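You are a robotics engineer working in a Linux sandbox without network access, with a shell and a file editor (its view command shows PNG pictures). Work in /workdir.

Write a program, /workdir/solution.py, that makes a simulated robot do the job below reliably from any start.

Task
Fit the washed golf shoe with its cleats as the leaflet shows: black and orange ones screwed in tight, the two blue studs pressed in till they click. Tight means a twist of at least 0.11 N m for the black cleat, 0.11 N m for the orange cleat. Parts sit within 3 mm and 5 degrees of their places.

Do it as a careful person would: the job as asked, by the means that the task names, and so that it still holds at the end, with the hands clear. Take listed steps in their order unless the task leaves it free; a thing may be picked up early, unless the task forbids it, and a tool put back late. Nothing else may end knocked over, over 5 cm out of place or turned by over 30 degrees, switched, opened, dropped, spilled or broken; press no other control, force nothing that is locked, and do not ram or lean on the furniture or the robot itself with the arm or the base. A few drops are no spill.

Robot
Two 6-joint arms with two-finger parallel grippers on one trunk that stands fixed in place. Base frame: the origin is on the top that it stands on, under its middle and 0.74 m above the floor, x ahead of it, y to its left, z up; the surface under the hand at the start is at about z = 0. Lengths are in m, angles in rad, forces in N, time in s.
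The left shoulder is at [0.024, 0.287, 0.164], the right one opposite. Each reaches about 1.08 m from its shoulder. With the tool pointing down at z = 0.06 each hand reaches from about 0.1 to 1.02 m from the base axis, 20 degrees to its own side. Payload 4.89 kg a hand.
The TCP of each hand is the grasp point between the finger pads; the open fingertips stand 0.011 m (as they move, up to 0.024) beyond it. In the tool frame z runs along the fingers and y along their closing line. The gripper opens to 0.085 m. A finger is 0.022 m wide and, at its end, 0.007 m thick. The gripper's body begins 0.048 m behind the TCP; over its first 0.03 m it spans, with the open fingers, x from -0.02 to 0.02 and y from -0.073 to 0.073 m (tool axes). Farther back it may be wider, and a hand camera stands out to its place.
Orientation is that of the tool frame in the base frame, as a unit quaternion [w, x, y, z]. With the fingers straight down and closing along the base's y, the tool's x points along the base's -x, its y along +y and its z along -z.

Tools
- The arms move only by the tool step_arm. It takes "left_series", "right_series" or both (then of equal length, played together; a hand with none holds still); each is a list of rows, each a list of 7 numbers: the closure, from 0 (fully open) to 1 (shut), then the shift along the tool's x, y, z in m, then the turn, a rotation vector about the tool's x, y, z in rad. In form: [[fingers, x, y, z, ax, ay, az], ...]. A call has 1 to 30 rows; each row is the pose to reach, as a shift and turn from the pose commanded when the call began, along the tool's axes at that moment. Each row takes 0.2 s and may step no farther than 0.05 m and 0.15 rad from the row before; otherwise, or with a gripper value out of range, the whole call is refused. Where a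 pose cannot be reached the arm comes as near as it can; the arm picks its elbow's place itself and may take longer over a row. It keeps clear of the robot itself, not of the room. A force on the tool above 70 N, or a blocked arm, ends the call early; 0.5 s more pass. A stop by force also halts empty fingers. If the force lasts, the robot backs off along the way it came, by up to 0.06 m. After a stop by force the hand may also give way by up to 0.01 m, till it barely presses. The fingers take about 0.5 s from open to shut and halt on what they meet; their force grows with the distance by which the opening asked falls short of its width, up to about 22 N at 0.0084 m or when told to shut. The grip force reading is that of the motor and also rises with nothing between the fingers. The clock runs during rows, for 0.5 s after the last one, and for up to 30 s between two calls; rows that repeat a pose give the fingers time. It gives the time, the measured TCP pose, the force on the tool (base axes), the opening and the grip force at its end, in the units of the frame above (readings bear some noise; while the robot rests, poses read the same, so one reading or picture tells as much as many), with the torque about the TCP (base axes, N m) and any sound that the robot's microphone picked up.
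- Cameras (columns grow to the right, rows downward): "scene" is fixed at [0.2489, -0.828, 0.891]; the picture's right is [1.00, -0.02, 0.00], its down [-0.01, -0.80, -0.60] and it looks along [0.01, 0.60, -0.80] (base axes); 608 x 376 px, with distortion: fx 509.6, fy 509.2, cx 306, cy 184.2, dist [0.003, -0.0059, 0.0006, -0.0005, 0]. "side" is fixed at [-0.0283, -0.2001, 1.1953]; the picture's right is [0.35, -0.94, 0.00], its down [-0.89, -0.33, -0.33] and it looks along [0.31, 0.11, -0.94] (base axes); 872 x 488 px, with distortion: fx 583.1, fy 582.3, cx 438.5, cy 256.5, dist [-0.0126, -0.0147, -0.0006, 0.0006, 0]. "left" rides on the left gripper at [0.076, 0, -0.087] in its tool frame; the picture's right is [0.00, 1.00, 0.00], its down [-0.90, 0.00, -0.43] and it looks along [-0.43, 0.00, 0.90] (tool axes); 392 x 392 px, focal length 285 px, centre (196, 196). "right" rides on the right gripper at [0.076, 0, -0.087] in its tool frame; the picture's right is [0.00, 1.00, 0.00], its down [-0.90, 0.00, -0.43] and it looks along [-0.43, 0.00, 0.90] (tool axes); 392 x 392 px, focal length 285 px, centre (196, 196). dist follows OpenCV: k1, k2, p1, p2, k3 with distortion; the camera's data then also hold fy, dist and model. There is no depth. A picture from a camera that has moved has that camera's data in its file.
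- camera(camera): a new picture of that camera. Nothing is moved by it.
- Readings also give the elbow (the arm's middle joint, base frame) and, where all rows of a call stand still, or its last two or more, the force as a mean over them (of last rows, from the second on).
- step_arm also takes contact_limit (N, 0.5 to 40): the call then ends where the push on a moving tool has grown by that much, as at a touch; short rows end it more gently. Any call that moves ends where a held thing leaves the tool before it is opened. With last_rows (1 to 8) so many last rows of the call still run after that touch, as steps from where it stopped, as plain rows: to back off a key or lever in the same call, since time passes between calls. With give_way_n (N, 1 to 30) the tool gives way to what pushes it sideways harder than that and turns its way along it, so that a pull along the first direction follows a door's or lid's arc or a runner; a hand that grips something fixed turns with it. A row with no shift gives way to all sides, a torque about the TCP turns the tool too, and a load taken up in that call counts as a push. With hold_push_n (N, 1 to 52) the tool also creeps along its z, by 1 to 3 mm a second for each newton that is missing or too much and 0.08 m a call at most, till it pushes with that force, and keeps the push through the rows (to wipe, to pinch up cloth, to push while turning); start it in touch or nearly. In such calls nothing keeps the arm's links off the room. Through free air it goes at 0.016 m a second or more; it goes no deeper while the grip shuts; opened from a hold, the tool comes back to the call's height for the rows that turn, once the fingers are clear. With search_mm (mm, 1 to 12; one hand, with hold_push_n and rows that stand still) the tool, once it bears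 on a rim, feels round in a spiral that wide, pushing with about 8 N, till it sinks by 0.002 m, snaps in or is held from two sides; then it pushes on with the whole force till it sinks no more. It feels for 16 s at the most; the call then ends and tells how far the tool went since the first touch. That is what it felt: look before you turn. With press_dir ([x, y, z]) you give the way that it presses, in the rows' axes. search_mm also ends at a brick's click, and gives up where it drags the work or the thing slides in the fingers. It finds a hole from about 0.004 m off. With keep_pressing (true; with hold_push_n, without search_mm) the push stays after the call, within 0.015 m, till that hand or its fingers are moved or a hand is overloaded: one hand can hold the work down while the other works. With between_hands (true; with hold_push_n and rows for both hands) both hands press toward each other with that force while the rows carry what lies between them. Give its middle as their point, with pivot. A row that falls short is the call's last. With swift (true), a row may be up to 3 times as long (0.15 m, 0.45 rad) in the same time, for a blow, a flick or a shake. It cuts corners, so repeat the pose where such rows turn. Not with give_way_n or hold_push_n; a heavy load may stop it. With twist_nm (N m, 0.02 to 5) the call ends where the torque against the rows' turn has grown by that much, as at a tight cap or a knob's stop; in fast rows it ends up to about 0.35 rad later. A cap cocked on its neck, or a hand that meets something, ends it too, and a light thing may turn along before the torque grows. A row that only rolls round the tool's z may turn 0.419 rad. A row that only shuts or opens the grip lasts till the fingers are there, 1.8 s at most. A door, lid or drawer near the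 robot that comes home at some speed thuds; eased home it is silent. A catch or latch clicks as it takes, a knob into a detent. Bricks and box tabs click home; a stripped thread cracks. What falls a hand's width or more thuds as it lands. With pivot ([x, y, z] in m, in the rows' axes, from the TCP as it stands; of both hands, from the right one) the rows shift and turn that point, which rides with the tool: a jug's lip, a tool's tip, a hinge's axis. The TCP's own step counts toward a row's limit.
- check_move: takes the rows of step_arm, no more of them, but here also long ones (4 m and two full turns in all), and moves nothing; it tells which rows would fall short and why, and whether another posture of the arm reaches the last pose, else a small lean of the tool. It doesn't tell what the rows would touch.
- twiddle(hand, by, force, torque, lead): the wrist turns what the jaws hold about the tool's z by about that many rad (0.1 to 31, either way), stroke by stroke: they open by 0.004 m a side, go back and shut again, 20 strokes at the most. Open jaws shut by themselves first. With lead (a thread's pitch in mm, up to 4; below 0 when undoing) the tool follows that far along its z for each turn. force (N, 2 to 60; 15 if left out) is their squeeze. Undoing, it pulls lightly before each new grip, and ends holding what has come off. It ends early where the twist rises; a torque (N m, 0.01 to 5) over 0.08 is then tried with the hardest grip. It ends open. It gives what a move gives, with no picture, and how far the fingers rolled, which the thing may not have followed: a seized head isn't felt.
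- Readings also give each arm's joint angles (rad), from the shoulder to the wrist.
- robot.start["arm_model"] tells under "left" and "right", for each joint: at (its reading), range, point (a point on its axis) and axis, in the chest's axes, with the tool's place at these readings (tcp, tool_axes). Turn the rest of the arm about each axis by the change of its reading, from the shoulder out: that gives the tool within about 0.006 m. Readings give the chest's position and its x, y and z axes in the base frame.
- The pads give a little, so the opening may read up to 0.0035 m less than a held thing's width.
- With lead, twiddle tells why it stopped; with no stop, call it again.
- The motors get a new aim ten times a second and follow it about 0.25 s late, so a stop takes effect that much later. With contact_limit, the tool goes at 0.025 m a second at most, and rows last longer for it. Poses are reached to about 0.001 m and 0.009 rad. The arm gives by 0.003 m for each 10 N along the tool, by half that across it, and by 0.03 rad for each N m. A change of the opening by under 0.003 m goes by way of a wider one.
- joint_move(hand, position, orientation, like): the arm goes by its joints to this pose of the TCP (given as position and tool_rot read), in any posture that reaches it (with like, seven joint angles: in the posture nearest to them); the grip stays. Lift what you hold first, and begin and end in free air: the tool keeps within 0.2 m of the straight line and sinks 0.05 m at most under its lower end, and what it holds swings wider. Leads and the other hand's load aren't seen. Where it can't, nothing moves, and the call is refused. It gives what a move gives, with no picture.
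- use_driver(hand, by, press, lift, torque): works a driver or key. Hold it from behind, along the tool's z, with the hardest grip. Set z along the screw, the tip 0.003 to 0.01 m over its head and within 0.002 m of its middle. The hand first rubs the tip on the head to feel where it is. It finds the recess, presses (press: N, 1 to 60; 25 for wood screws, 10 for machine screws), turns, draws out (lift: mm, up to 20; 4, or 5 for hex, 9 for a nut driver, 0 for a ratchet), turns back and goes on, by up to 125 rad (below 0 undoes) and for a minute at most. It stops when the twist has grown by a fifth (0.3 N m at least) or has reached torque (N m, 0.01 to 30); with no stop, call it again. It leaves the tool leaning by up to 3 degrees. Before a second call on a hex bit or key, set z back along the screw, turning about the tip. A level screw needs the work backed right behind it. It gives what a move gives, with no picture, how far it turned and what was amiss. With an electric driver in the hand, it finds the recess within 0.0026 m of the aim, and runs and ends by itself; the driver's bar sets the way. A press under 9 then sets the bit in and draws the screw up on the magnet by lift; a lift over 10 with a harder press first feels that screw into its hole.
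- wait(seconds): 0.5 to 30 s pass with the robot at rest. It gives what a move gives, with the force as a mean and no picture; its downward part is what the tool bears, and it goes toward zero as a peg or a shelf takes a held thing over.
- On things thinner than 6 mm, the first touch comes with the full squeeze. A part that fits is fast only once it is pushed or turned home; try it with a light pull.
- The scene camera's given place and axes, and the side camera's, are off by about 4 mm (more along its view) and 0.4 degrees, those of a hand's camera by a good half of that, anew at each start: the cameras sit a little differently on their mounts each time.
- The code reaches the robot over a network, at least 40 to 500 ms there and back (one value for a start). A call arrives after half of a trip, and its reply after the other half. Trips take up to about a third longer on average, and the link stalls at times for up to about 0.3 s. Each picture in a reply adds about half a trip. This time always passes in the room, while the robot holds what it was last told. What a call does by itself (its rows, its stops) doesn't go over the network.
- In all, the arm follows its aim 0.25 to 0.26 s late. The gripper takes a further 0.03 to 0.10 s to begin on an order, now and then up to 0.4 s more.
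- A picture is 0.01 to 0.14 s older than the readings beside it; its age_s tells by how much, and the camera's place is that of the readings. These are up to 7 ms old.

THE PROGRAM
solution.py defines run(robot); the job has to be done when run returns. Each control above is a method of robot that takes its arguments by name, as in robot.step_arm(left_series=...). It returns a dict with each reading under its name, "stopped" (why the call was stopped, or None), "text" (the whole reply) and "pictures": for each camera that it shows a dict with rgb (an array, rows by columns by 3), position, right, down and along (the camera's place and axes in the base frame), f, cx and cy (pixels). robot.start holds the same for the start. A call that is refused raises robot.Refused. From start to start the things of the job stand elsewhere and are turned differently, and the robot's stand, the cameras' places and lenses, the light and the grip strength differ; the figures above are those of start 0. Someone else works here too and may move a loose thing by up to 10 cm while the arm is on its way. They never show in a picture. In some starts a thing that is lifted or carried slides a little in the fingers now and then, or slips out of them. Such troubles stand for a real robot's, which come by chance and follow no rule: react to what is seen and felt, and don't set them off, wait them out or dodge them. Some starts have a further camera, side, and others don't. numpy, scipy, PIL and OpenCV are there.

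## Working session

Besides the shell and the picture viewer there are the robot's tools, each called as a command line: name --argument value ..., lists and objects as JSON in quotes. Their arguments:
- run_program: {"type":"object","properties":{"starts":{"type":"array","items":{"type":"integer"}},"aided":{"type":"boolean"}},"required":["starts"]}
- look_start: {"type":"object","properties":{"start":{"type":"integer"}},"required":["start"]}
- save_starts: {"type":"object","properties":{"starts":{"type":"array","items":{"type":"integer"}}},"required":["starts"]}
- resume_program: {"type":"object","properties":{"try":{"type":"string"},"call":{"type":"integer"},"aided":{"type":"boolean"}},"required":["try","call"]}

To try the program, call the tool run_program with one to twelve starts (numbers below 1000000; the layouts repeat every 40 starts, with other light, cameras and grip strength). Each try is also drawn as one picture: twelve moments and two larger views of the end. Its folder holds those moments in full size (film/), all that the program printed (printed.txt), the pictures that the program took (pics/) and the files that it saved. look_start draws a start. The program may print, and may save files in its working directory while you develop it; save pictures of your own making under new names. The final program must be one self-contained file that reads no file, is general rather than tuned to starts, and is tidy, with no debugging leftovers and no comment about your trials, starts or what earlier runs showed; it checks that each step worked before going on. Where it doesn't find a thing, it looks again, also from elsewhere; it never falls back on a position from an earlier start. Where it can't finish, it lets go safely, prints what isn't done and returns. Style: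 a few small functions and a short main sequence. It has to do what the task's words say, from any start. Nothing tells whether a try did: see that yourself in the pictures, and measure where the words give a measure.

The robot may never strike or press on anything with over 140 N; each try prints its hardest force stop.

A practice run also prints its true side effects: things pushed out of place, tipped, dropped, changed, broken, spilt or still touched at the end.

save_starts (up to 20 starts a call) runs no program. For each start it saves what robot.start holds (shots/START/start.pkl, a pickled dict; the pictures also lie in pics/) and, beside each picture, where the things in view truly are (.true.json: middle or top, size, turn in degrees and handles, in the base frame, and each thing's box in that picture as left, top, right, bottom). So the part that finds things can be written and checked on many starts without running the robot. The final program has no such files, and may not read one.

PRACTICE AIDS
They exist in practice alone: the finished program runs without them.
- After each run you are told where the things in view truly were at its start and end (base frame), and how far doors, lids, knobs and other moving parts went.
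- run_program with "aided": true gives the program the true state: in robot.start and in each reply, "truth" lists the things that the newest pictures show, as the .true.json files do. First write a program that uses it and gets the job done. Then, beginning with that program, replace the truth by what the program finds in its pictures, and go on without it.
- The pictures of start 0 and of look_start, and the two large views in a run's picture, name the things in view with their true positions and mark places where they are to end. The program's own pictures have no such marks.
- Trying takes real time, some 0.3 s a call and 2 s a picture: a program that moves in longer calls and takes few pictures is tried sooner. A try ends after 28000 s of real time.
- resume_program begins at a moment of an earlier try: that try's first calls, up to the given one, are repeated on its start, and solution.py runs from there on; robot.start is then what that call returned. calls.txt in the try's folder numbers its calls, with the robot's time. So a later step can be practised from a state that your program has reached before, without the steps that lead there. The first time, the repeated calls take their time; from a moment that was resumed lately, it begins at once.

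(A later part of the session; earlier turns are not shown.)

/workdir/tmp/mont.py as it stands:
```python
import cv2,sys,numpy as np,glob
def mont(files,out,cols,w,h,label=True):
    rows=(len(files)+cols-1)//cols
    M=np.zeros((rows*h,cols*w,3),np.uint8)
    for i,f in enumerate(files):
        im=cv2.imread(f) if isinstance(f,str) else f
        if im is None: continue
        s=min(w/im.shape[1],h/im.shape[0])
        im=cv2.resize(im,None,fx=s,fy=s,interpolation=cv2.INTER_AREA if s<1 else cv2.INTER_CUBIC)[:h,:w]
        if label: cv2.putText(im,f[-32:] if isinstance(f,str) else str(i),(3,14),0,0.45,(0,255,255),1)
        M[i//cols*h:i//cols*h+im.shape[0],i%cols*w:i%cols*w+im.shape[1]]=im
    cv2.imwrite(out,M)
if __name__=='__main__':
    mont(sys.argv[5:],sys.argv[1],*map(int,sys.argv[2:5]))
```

View /workdir/tmp/m.png

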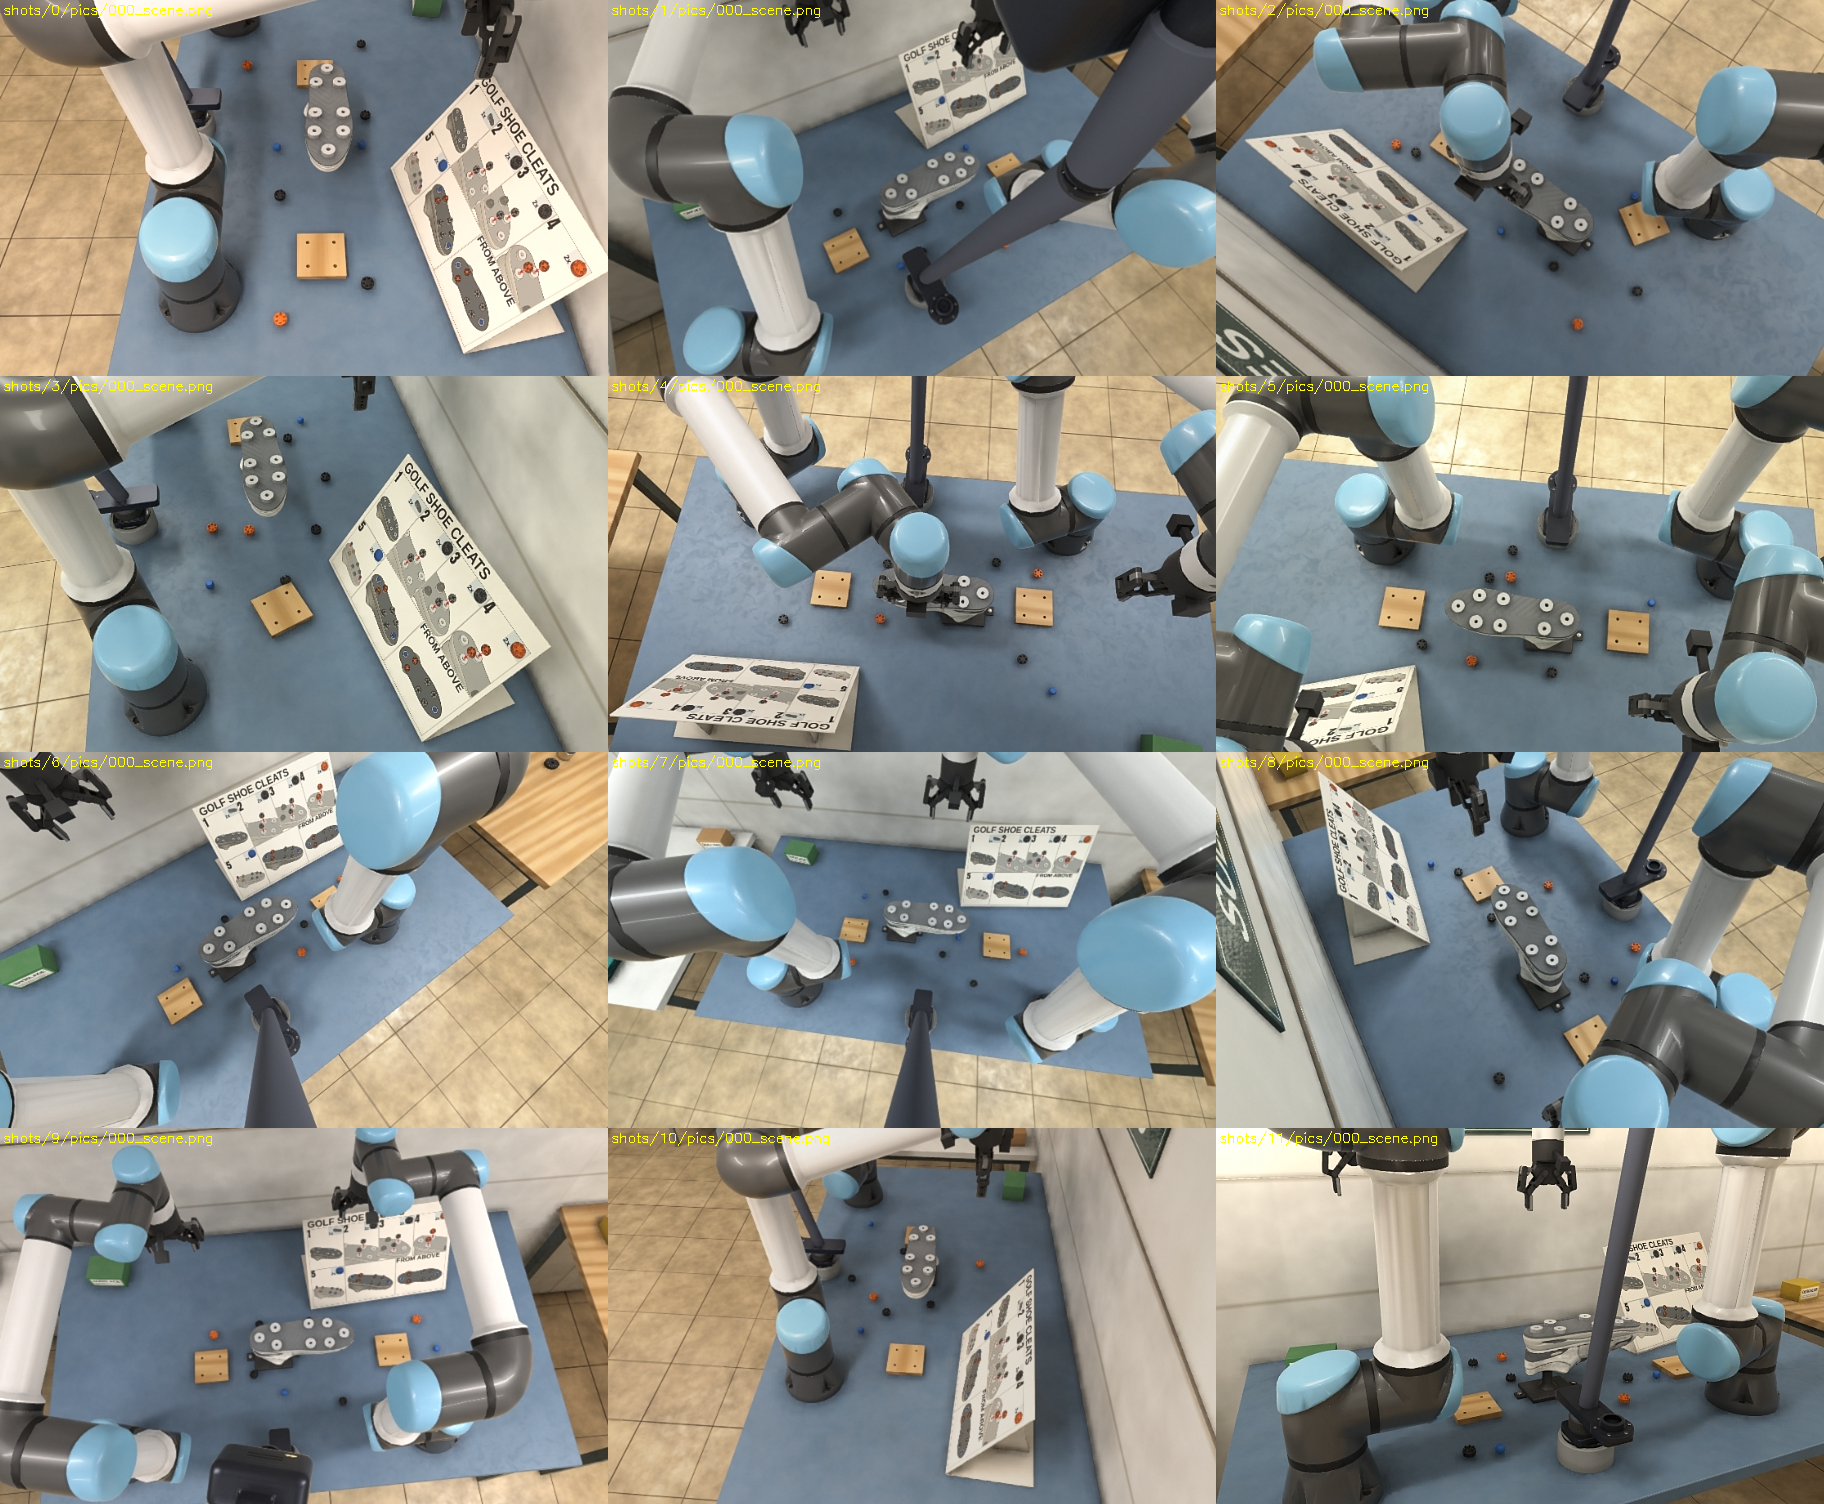

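```bash
cd /workdir; python3 - <<'E'
import json,glob,pickle
names=set()
for s in range(40):
    th={}
    for f in glob.glob(f'shots/{s}/pics/*.true.json'):
        for t in json.load(open(f))['things']:
            th[(t['name'],tuple(t['centre']))]=t
            names.add((t['name'],tuple(sorted(t.keys()))))
    d=pickle.load(open(f'shots/{s}/start.pkl','rb'))
    if s<20: 
        for k,t in th.items():
            if t['tilt']: print(s,t)
        continue
    print(s,list(d['pictures'])[3:],d['left_position'],d['right_position'],d['arm_model']['left']['point'][0])
    print('   ','; '.join(f"{k[0][:3]} {k[1][:2]}"+(f" {t['yaw']}" if k[0] in('golf shoe','leaflet') else '')+(f" tilt {t['tilt']} {t['foot_top_z']}" if t['tilt'] else '') for k,t in sorted(th.items())))
print(names)
E
python3 -c "import scipy,cv2,numpy;print(scipy.__version__,cv2.__version__,numpy.__version__)"; python3 -c "import torch" ; python3 -c "import mujoco"; python3 -c "import sklearn"; python3 -c "import matplotlib"; which gcc g++
```

```text
2 {'name': 'blue push-in stud', 'centre': [0.143, 0.247, 0.009], 'size': [0.018, 0.018, 0.018], 'yaw': 147.0, 'tilt': 180, 'foot_top_z': [0.0, 0.018]}
3 {'name': 'black cleat', 'centre': [0.317, -0.215, 0.011], 'size': [0.024, 0.024, 0.019], 'yaw': 119.0, 'tilt': 43, 'foot_top_z': [-0.005, 0.027]}
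9 {'name': 'black cleat', 'centre': [0.251, 0.064, 0.009], 'size': [0.024, 0.024, 0.019], 'yaw': -82.0, 'tilt': 30, 'foot_top_z': [-0.006, 0.025]}
12 {'name': 'orange cleat', 'centre': [0.297, 0.13, 0.011], 'size': [0.024, 0.024, 0.019], 'yaw': -67.0, 'tilt': 43, 'foot_top_z': [-0.006, 0.028]}
14 {'name': 'black cleat', 'centre': [0.362, 0.049, 0.01], 'size': [0.024, 0.024, 0.019], 'yaw': 117.0, 'tilt': 36, 'foot_top_z': [-0.007, 0.028], 'box': [0, 19, 6, 34]}
19 {'name': 'black cleat', 'centre': [0.427, 0.24, 0.011], 'size': [0.024, 0.024, 0.019], 'yaw': 90.0, 'tilt': 43, 'foot_top_z': [-0.008, 0.03], 'box': [107, 63, 123, 79]}
20 ['side'] [0.4981, 0.4053, 0.3964] [0.558, -0.0594, 0.3818] [0.06, 0.42, 0.0]
    bla (0.116, -0.002); bla (0.166, -0.086); bla (0.415, 0.127); bla (0.479, -0.107); blu (0.205, -0.237); blu (0.339, 0.291); gol (0.308, -0.081) -90.0; ora (0.264, 0.276); ora (0.303, -0.279); sho (0.618, 0.49)
21 ['side'] [0.557, 0.325, 0.3997] [0.4631, -0.1061, 0.362] [0.06, 0.42, 0.0]
    bla (0.217, 0.177); bla (0.23, 0.022); bla (0.256, -0.043); bla (0.314, -0.135); blu (0.394, 0.066); blu (0.399, 0.161); gol (0.308, 0.019) -90.0; lea (0.581, -0.259) -90.0; ora (0.188, -0.078); ora (0.363, -0.33); stu (0.288, -0.245)
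22 ['side'] [0.5225, 0.3624, 0.3615] [0.3817, -0.0716, 0.4474] [0.06, 0.42, 0.0]
    bla (0.045, 0.128); bla (0.154, 0.214); bla (0.174, -0.077); bla (0.334, -0.17); blu (0.164, 0.013); blu (0.351, 0.101); gol (0.258, -0.031) -90.0; lea (0.483, -0.229) -85.0; ora (0.289, -0.137); ora (0.399, 0.154); sho (0.568, 0.54)
23 ['side'] [0.532, 0.4914, 0.41] [0.4651, -0.0962, 0.3591] [0.06, 0.42, 0.0]
    bla (0.191, 0.184); bla (0.203, -0.002); bla (0.34, -0.099); bla (0.393, 0.293); blu (0.223, 0.092); blu (0.227, -0.308) tilt 45 [-0.007, 0.024]; gol (0.308, 0.019) -90.0; lea (0.592, -0.185) -90.0; ora (0.294, -0.317); ora (0.48, 0.073); sho (0.618, 0.59)
24 ['side'] [0.5297, 0.2883, 0.3962] [0.4483, -0.1567, 0.4234] [0.06, 0.42, 0.0]
    bla (0.067, 0.243); bla (0.072, 0.041); bla (0.286, -0.303); bla (0.299, 0.301); blu (0.22, -0.127); blu (0.289, 0.089); gol (0.208, 0.019) -90.0; lea (0.475, -0.325) -80.0; ora (0.149, 0.044); ora (0.274, -0.103)
25 ['side'] [0.4485, 0.156, 0.4042] [0.4389, -0.1813, 0.4364] [0.06, 0.42, 0.0]
    bla (0.219, -0.15); bla (0.339, -0.193); bla (0.358, -0.261); bla (0.441, 0.267); blu (0.168, -0.379); blu (0.199, -0.088); cle (0.288, 0.185); gol (0.308, -0.081) -90.0; lea (0.579, -0.384) -100.0; ora (0.11, 0.07); ora (0.143, -0.127)
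26 ['side'] [0.5076, 0.2387, 0.3935] [0.5145, -0.2237, 0.3698] [0.06, 0.42, 0.0]
    bla (0.131, -0.103); bla (0.273, -0.425); bla (0.34, -0.143); bla (0.359, -0.265); blu (0.273, -0.239); blu (0.362, 0.174); cle (0.288, 0.185); gol (0.308, -0.081) -90.0; lea (0.597, -0.393) -85.0; ora (0.224, -0.22); ora (0.272, 0.299); stu (0.288, -0.345)
27 ['side'] [0.4676, 0.31, 0.464] [0.4476, -0.1589, 0.4204] [0.06, 0.42, 0.0]
    bla (0.134, -0.059); bla (0.175, 0.178); bla (0.334, -0.221); bla (0.417, -0.152); blu (0.331, 0.275); blu (0.368, -0.274); gol (0.308, -0.081) -90.0; lea (0.592, -0.303) -88.0; ora (0.185, -0.126); ora (0.406, 0.274)
28 ['side'] [0.5044, 0.2453, 0.3664] [0.4492, -0.1526, 0.4463] [0.06, 0.42, 0.0]
    bla (0.125, 0.006); bla (0.323, -0.215); bla (0.332, -0.301); bla (0.377, 0.372); blu (0.152, 0.139); blu (0.265, -0.013); gol (0.258, 0.069) -90.0; lea (0.513, -0.312) -104.0; ora (0.102, 0.134); ora (0.123, -0.222)
29 ['side'] [0.4015, 0.3919, 0.3923] [0.3882, -0.0172, 0.4558] [0.06, 0.42, 0.0]
    bla (0.14, -0.235); bla (0.187, 0.31); bla (0.252, -0.005); bla (0.342, 0.427); blu (0.194, -0.242); blu (0.208, 0.205); cle (0.288, 0.285); gol (0.308, 0.019) -90.0; ora (0.27, -0.095); ora (0.445, 0.261)
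30 ['side'] [0.4538, 0.1398, 0.4111] [0.4492, -0.1545, 0.4087] [0.06, 0.42, 0.0]
    bla (0.138, -0.125); bla (0.16, 0.129); bla (0.35, -0.155); bla (0.384, -0.267); blu (0.264, -0.178); blu (0.329, 0.28); cle (0.288, 0.185); gol (0.308, -0.081) -90.0; lea (0.563, -0.414) -86.0; ora (0.269, -0.134); ora (0.358, 0.066) tilt 40 [-0.008, 0.029]
31 ['side'] [0.542, 0.1453, 0.3577] [0.5273, -0.2858, 0.4239] [0.06, 0.42, 0.0]
    bla (0.122, -0.165); bla (0.361, -0.156); bla (0.427, -0.063); bla (0.442, 0.131); blu (0.219, 0.038); blu (0.44, -0.34); cle (0.288, 0.185); gol (0.308, -0.081) -90.0; lea (0.594, -0.325) -87.0; ora (0.121, -0.036); ora (0.241, -0.158)
32 ['side'] [0.4669, 0.3862, 0.3791] [0.4737, -0.0302, 0.4483] [0.06, 0.42, 0.0]
    bla (0.12, 0.155); bla (0.221, -0.034); bla (0.257, -0.124); bla (0.39, 0.169); blu (0.1, -0.278); blu (0.364, 0.264); cle (0.238, 0.285); gol (0.258, 0.019) -90.0; ora (0.035, -0.302); ora (0.152, 0.058); sho (0.568, 0.59)
33 ['side'] [0.4629, 0.3174, 0.4012] [0.4565, -0.1307, 0.3935] [0.06, 0.42, 0.0]
    bla (0.14, -0.075); bla (0.169, 0.218); bla (0.219, 0.161); bla (0.262, -0.041); blu (0.083, -0.244); blu (0.393, -0.015); cle (0.288, 0.285); gol (0.308, 0.019) -90.0; lea (0.51, -0.407) -81.0; ora (0.181, -0.129); ora (0.446, 0.108); stu (0.288, -0.245)
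34 ['side'] [0.4654, 0.0935, 0.3718] [0.4281, -0.3628, 0.4335] [0.06, 0.42, 0.0]
    bla (0.088, 0.148); bla (0.151, 0.01); bla (0.18, -0.2) tilt 43 [-0.007, 0.029]; bla (0.408, -0.009); blu (0.235, -0.117); blu (0.279, -0.21); gol (0.258, -0.031) -90.0; lea (0.496, -0.426) -87.0; ora (0.094, 0.061); ora (0.162, -0.106)
35 ['side'] [0.4393, 0.3492, 0.4336] [0.5597, -0.04, 0.3808] [0.06, 0.42, 0.0]
    bla (0.18, -0.322); bla (0.244, 0.374); bla (0.289, -0.144); bla (0.3, 0.175); blu (0.126, 0.181); blu (0.192, 0.07); gol (0.308, 0.019) -90.0; lea (0.547, -0.279) -92.0; ora (0.286, -0.075); ora (0.484, 0.105)
36 ['side'] [0.4736, -0.0305, 0.4489] [0.4098, -0.4436, 0.3861] [0.06, 0.42, 0.0]
    bla (0.029, -0.278); bla (0.046, 0.192); bla (0.22, -0.198); bla (0.223, -0.142); blu (0.096, 0.171); blu (0.291, -0.454); gol (0.208, -0.081) -90.0; lea (0.467, -0.366) -101.0; ora (0.08, 0.011); ora (0.116, -0.099)
37 ['side'] [0.4756, 0.2974, 0.3592] [0.4722, -0.0494, 0.3983] [0.06, 0.42, 0.0]
    bla (0.104, -0.157); bla (0.173, 0.101); bla (0.219, 0.396); bla (0.402, -0.061); blu (0.201, -0.119); blu (0.48, 0.161); cle (0.288, 0.285); gol (0.308, 0.019) -90.0; lea (0.544, -0.279) -92.0; ora (0.075, 0.146); ora (0.353, -0.043)
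38 ['side'] [0.4913, 0.5019, 0.4254] [0.4684, -0.0756, 0.4207] [0.06, 0.42, 0.0]
    bla (-0.004, -0.212); bla (0.131, -0.025); bla (0.177, 0.058); bla (0.316, -0.317); blu (0.105, -0.211); blu (0.377, 0.299); gol (0.258, 0.019) -90.0; ora (0.212, -0.115); ora (0.213, 0.242) tilt 43 [-0.005, 0.027]; sho (0.568, 0.59)
39 ['side'] [0.4019, 0.5381, 0.3748] [0.3883, -0.0026, 0.3694] [0.06, 0.42, 0.0]
    bla (0.137, 0.13); bla (0.223, -0.035) tilt 42 [-0.007, 0.029]; bla (0.27, 0.018); bla (0.328, 0.031); blu (0.203, 0.04); blu (0.269, -0.268); gol (0.258, 0.069) -90.0; lea (0.486, -0.168) -84.0; ora (0.118, -0.197); ora (0.265, 0.458); sho (0.568, 0.64); stu (0.227, -0.092)
{('leaflet', ('box', 'centre', 'foot_top_z', 'name', 'size', 'tilt', 'yaw')), ('cleat rack', ('centre', 'foot_top_z', 'name', 'size', 'tilt', 'yaw')), ('stud rack', ('box', 'centre', 'foot_top_z', 'name', 'size', 'tilt', 'yaw')), ('golf shoe', ('centre', 'foot_top_z', 'name', 'size', 'tilt', 'yaw')), ('shoelace carton', ('box', 'centre', 'foot_top_z', 'name', 'size', 'tilt', 'yaw')), ('blue push-in stud', ('centre', 'foot_top_z', 'name', 'size', 'tilt', 'yaw')), ('leaflet', ('centre', 'foot_top_z', 'name', 'size', 'tilt', 'yaw')), ('black cleat', ('box', 'centre', 'foot_top_z', 'name', 'size', 'tilt', 'yaw')), ('orange cleat', ('centre', 'foot_top_z', 'name', 'size', 'tilt', 'yaw')), ('shoelace carton', ('centre', 'foot_top_z', 'name', 'size', 'tilt', 'yaw')), ('cleat rack', ('box', 'centre', 'foot_top_z', 'name', 'size', 'tilt', 'yaw')), ('stud rack', ('centre', 'foot_top_z', 'name', 'size', 'tilt', 'yaw')), ('blue push-in stud', ('box', 'centre', 'foot_top_z', 'name', 'size', 'tilt', 'yaw')), ('golf shoe', ('box', 'centre', 'foot_top_z', 'name', 'size', 'tilt', 'yaw')), ('black cleat', ('centre', 'foot_top_z',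 'name', 'size', 'tilt', 'yaw')), ('orange cleat', ('box', 'centre', 'foot_top_z', 'name', 'size', 'tilt', 'yaw'))}
1.16.1 4.12.0 2.3.5Traceback (most recent call last):
  File "<string>", line 1, in <module>
    import torch
ModuleNotFoundError: No module named 'torch'
Traceback (most recent call last):
  File "<string>", line 1, in <module>
    import sklearn
ModuleNotFoundError: No module named 'sklearn'
Traceback (most recent call last):
  File "<string>", line 1, in <module>
    import matplotlib
ModuleNotFoundError: No module named 'matplotlib'
which: no gcc in (/usr/local/sbin:/usr/local/bin:/usr/sbin:/usr/bin:/sbin:/bin)
which: no g++ in (/usr/local/sbin:/usr/local/bin:/usr/sbin:/usr/bin:/sbin:/bin)
```

```bash
cd /workdir; cat > solution.py <<'E'
import numpy as np, pickle
from scipy.spatial.transform import Rotation as Rot

def pose(r,h):
    q=r[h+'_tool_rot']
    return np.array(r[h+'_position']),Rot.from_quat([q[1],q[2],q[3],q[0]]).as_matrix()
def quat(R):
    x,y,z,w=Rot.from_matrix(R).as_quat(); return [w,x,y,z]
DOWN=np.diag([-1.,1,-1])
def go(robot,r,h,p,R,g=0):
    p0,R0=pose(r,h)
    d=R0.T@(np.array(p)-p0); w=Rot.from_matrix(R0.T@R).as_rotvec()
    n=int(max(np.linalg.norm(d)/0.045,np.linalg.norm(w)/0.14))+1
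    rows=[[g,*(d*(i+1)/n),*(w*(i+1)/n)] for i in range(n)]
    r=robot.step_arm(**{h+'_series':rows})
    print(r['text'],list(r['pictures']))
    return r
def campose(c,along,h=None):
    pass
def run(robot):
    r=robot.start
    print([m for m in dir(robot) if not m.startswith('_')])
    # leaflet
    T=[t for t in r['truth'] if t['name']=='leaflet'] if isinstance(r.get('truth'),list) else None
    print(r.get('truth'))
    r=go(robot,r,'right',[0.42,-0.30,0.36],DOWN)
    R=Rot.from_euler('z',11,degrees=True).as_matrix()@Rot.from_euler('y',-20,degrees=True).as_matrix()@DOWN
    r=go(robot,r,'right',[0.44,-0.34,0.28],R)
    c=robot.camera(camera='right'); print(c['text'])
    r=go(robot,r,'right',[0.45,-0.42,0.23],R)
    c=robot.camera(camera='right')
    r=go(robot,r,'right',[0.42,-0.26,0.23],R)
    c=robot.camera(camera='right')
    r=go(robot,r,'right',[0.43,-0.42,0.15],R)
    c=robot.camera(camera='right')
    r=go(robot,r,'right',[0.40,-0.30,0.17],R)
    c=robot.camera(camera='right')
    r=go(robot,r,'right',[0.33,-0.30,0.3],DOWN)
    r=go(robot,r,'right',[0.30,-0.08,0.3],DOWN)
    c=robot.camera(camera='right')
    r=go(robot,r,'right',[0.31,-0.15,0.2],DOWN)
    c=robot.camera(camera='right')
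    r=go(robot,r,'right',[0.31,-0.02,0.2],DOWN)
    c=robot.camera(camera='right')
    r=go(robot,r,'right',[0.2,-0.2,0.25],DOWN)
    r=go(robot,r,'right',[0.205,-0.201,0.05],DOWN)
    c=robot.camera(camera='right')
E
```

```text
(no output)
```

run_program --starts '[0]' --aided true

```text
start 0: the program ran to its end; ended at 24 s after 21 calls; force stops 0; side effects: none; picture: runs/003_start0/film.png
truly, at the start (base frame, m): black cleat middle [0.404, 0.033, 0.01], turned -85.0 degrees; black cleat middle [0.415, 0.302, 0.01], turned -26.0 degrees; black cleat middle [0.205, -0.201, 0.01], turned 10.0 degrees; black cleat middle [0.373, -0.406, 0.01], turned 133.0 degrees; orange cleat middle [0.111, 0.217, 0.01], turned -65.0 degrees; orange cleat middle [0.211, -0.475, 0.01], turned 89.0 degrees; blue push-in stud middle [0.195, -0.066, 0.009], turned 167.0 degrees; blue push-in stud middle [0.389, -0.06, 0.009], turned 161.0 degrees; leaflet middle [0.583, -0.313, 0.133], turned -79.0 degrees; golf shoe middle [0.308, -0.081, 0.105], turned -90.0 degrees; cleat rack middle [0.288, 0.185, 0.007], turned -90.0 degrees
truly, at the end (base frame, m): black cleat middle [0.404, 0.033, 0.01], turned -85.0 degrees; black cleat middle [0.415, 0.302, 0.01], turned -26.0 degrees; black cleat middle [0.205, -0.201, 0.01], turned 10.0 degrees; black cleat middle [0.373, -0.406, 0.01], turned 133.0 degrees; orange cleat middle [0.111, 0.217, 0.01], turned -65.0 degrees; orange cleat middle [0.211, -0.475, 0.01], turned 89.0 degrees; blue push-in stud middle [0.195, -0.066, 0.009], turned 167.0 degrees; blue push-in stud middle [0.389, -0.06, 0.009], turned 161.0 degrees; stud rack middle [0.288, -0.345, 0.007], turned -90.0 degrees; golf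 shoe middle [0.308, -0.081, 0.105], turned -90.0 degrees; leaflet middle [0.583, -0.313, 0.133], turned -79.0 degrees; cleat rack middle [0.288, 0.185, 0.007], turned -90.0 degrees
est position: [0.0001, -0.0002, 0.1641]
chest axes: [[1.0, 0.0, 0.0], [0.0, 1.0, 0.0], [0.0, 0.0, 1.0]] []
clock: 19.3
left_position: [0.5406, 0.1502, 0.3551]
left_tool_rot: [0.0, 0.0, 1.0, 0.0]
left_wrist_force: [-0.3, 0.3, 0.4]
left_wrist_torque: [-0.01, 0.0, -0.01]
left_opening: 0.0854
left_grasp_force: 0.1
left_joint angles: [0.267, 0.101, 0.0, 1.443, 1.545, 1.571, 0.267]
left_elbow: [0.0995, 0.3985, 0.5876]
right_position: [0.3111, -0.0139, 0.2022]
right_tool_rot: [0.0, 0.0, 1.0, -0.004]
right_wrist_force: [-0.4, -0.2, 0.4]
right_wrist_torque: [-0.02, -0.02, 0.02]
right_opening: 0.0853
right_grasp_force: 0.1
right_joint angles: [0.737, -0.01, 0.0, 1.958, 1.943, 1.578, 0.737]
right_elbow: [0.0532, -0.4183, 0.5881]
right joints allow a turn about the tool's z of: [2.269, -3.665]
chest position: [0.0001, -0.0002, 0.1641]
chest axes: [[1.0, 0.0, 0.0], [0.0, 1.0, 0.0], [0.0, 0.0, 1.0]] []
clock: 21.7
left_position: [0.5405, 0.1498, 0.3549]
left_tool_rot: [0.0, 0.0, 1.0, 0.0]
left_wrist_force: [-0.5, 0.3, -0.2]
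left_wrist_torque: [0.02, 0.01, 0.01]
left_opening: 0.0854
left_grasp_force: 0.1
left_joint angles: [0.267, 0.101, 0.0, 1.443, 1.545, 1.571, 0.267]
left_elbow: [0.1018, 0.4023, 0.5844]
right_position: [0.1994, -0.2019, 0.2474]
right_tool_rot: [0.003, -0.002, 1.0, 0.007]
right_wrist_force: [0.2, -0.1, -0.4]
right_wrist_torque: [0.0, -0.02, 0.01]
right_opening: 0.0853
right_grasp_force: 0.1
right_joint angles: [0.447, -0.702, 0.0, 2.274, 1.583, 1.562, 0.445]
right_elbow: [-0.192, -0.5333, 0.4896]
right joints allow a turn about the tool's z of: [2.618, -3.491]
chest position: [0.0001, -0.0002, 0.1641]
chest axes: [[1.0, -0.0001, 0.0], [0.0001, 1.0, 0.0], [0.0, 0.0, 1.0]] []
clock: 23.6
left_position: [0.5405, 0.1498, 0.355]
left_tool_rot: [0.0, 0.0, 1.0, 0.0]
left_wrist_force: [-0.6, -0.3, 0.9]
left_wrist_torque: [0.03, -0.01, 0.02]
left_opening: 0.0854
left_grasp_force: 0.2
left_joint angles: [0.267, 0.101, 0.0, 1.445, 1.546, 1.571, 0.267]
left_elbow: [0.1013, 0.406, 0.5865]
right_position: [0.2011, -0.2034, 0.052]
right_tool_rot: [0.0, 0.002, 1.0, -0.004]
right_wrist_force: [0.6, -0.6, 0.3]
right_wrist_torque: [0.0, 0.03, 0.01]
right_opening: 0.0853
right_grasp_force: 0.0
right_joint angles: [0.457, -0.415, 0.0, 2.705, 2.285, 1.578, 0.459]
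right_elbow: [-0.0974, -0.4877, 0.5523]
right joints allow a turn about the tool's z of: [2.443, -3.491]
chest position: [0.0001, -0.0002, 0.1641]
chest axes: [[1.0, 0.0, 0.0], [0.0, 1.0, 0.0], [0.0, 0.0, 1.0]] []
```

```bash
cd /workdir; ls runs/003_start0 runs/003_start0/*/; cat runs/003_start0/calls.txt | cut -c1-200; head -30 runs/003_start0/printed.txt | cut -c1-600; python3 - <<'E'
import cv2,sys,glob
sys.path.insert(0,'tmp')
from mont import mont
fs=sorted(glob.glob('runs/003_start0/pics/*right.png'))
print(fs)
ims=[cv2.imread(f)[::-1,::-1].copy() for f in fs]
mont(ims[1:5],'tmp/m.png',2,900,900)
E
```

```text
runs/003_start0:
calls.txt
film
film.png
pics
printed.txt
solution.py

runs/003_start0/film/:
00_0s.png
01_0s.png
02_5s.png
03_5s.png
04_11s.png
05_11s.png
06_17s.png
07_17s.png
08_24s.png
09_24s.png
10_24s.png
11_24s.png

runs/003_start0/pics/:
000_left.json
000_left.png
000_right.json
000_right.png
000_scene.json
000_scene.png
000_side.json
000_side.png
003_right.json
003_right.png
005_right.json
005_right.png
008_right.json
008_right.png
010_right.json
010_right.png
013_right.json
013_right.png
016_right.json
016_right.png
019_right.json
019_right.png
021_right.json
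021_right.png
025_right.json
025_right.png
1 1.4 s step_arm
2 2.8 s step_arm
3 3.1 s camera
4 4.7 s step_arm
5 5.0 s camera
6 6.9 s step_arm
7 7.3 s camera
8 9.1 s step_arm
9 9.5 s camera
10 11.1 s step_arm
11 11.4 s camera
12 13.2 s step_arm
13 15.3 s step_arm
14 15.7 s camera
15 17.3 s step_arm
16 17.7 s camera
17 19.3 s step_arm
18 19.7 s camera
19 21.7 s step_arm
20 23.6 s step_arm
21 24.0 s camera
['Refused', 'start']
[{'name': 'black cleat', 'centre': [0.404, 0.033, 0.01], 'size': [0.024, 0.024, 0.019], 'yaw': -85.0, 'tilt': 0, 'foot_top_z': [0.0, 0.019]}, {'name': 'black cleat', 'centre': [0.415, 0.302, 0.01], 'size': [0.024, 0.024, 0.019], 'yaw': -26.0, 'tilt': 0, 'foot_top_z': [0.0, 0.019]}, {'name': 'black cleat', 'centre': [0.205, -0.201, 0.01], 'size': [0.024, 0.024, 0.019], 'yaw': 10.0, 'tilt': 0, 'foot_top_z': [0.0, 0.019]}, {'name': 'black cleat', 'centre': [0.373, -0.406, 0.01], 'size': [0.024, 0.024, 0.019], 'yaw': 133.0, 'tilt': 0, 'foot_top_z': [0.0, 0.019]}, {'name': 'orange cleat', 'centre':
clock: 1.4
left_position: [0.5406, 0.15, 0.3551]
left_tool_rot: [0.0, 0.0, 1.0, 0.0]
left_wrist_force: [-0.3, -0.3, -0.5]
left_wrist_torque: [0.04, -0.01, -0.01]
left_opening: 0.0854
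left_grasp_force: 0.1
left_joint angles: [0.265, 0.101, 0.0, 1.443, 1.545, 1.571, 0.265]
left_elbow: [0.0995, 0.3985, 0.5876]
right_position: [0.4212, -0.2977, 0.3626]
right_tool_rot: [0.0, 0.0, 1.0, 0.001]
right_wrist_force: [0.3, 0.1, 0.2]
right_wrist_torque: [0.01, -0.06, -0.03]
right_opening: 0.0853
right_grasp_force: 0.1
right_joint angles: [-0.033, -0.319, 0.0, 1.794, 1.477, 1.569, -0.033]
right_elbow: [-0.0713, -0.4071, 0.5689]
right joints allow a turn about the tool's z of: [2.967, -2.967]
chest position: [0.0001, -0.0002, 0.1641]
chest axes: [[1.0, 0.0, 0.0], [0.0, 1.0, 0.0], [0.0, 0.0, 1.0]] []
clock: 2.8
left_position: [0.5406, 0.15, 0.3551]
left_tool_rot: [0.0, 0.0, 1.0, 0.0]
left_wrist_force: [0.5, -0.2, -0.2]
left_wrist_torque: [-0.01, 0.0, 0.0]
left_opening: 0.0854
left_grasp_force: 0.1
left_joint angles: [0.265, 0.101, 0.0, 1.443, 1.545, 1.571, 0.265]
['runs/003_start0/pics/000_right.png', 'runs/003_start0/pics/003_right.png', 'runs/003_start0/pics/005_right.png', 'runs/003_start0/pics/008_right.png', 'runs/003_start0/pics/010_right.png', 'runs/003_start0/pics/013_right.png', 'runs/003_start0/pics/016_right.png', 'runs/003_start0/pics/019_right.png', 'runs/003_start0/pics/021_right.png', 'runs/003_start0/pics/025_right.png']
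```

View /workdir/tmp/m.png

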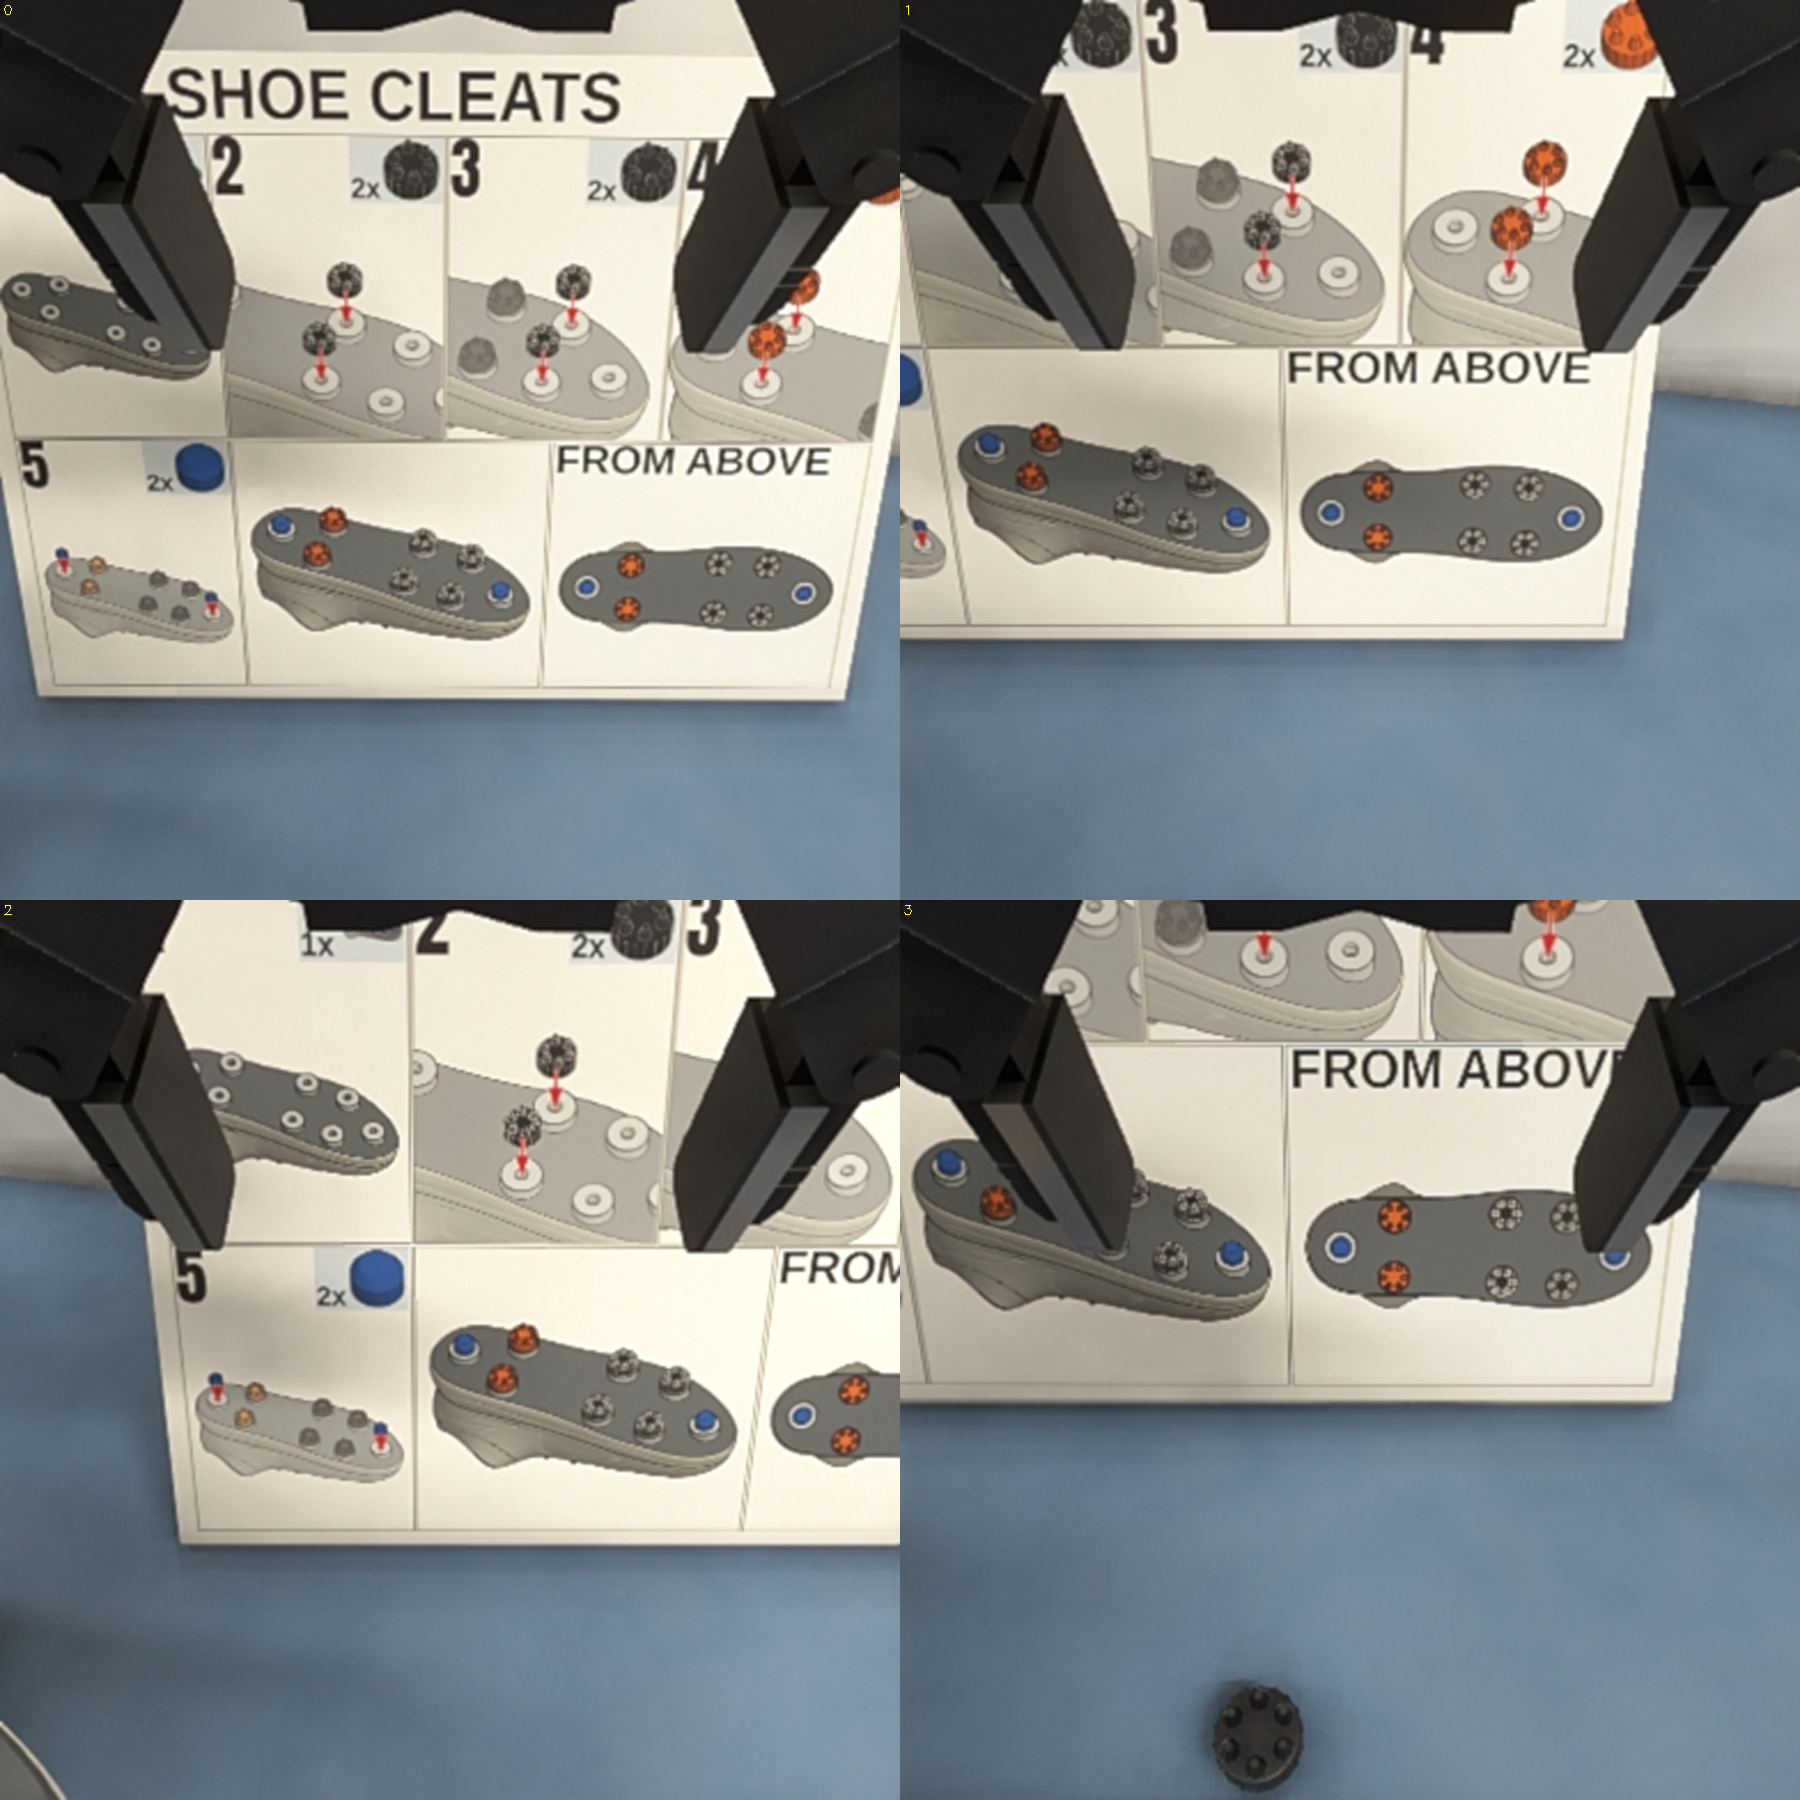

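```bash
cd /workdir; python3 - <<'E'
import cv2,sys,glob
sys.path.insert(0,'tmp')
from mont import mont
fs=sorted(glob.glob('runs/003_start0/pics/*right.png'))
ims=[cv2.imread(f) for f in fs]
mont(ims[6:10],'tmp/m.png',2,784,784)
E
```

```text
(no output)
```

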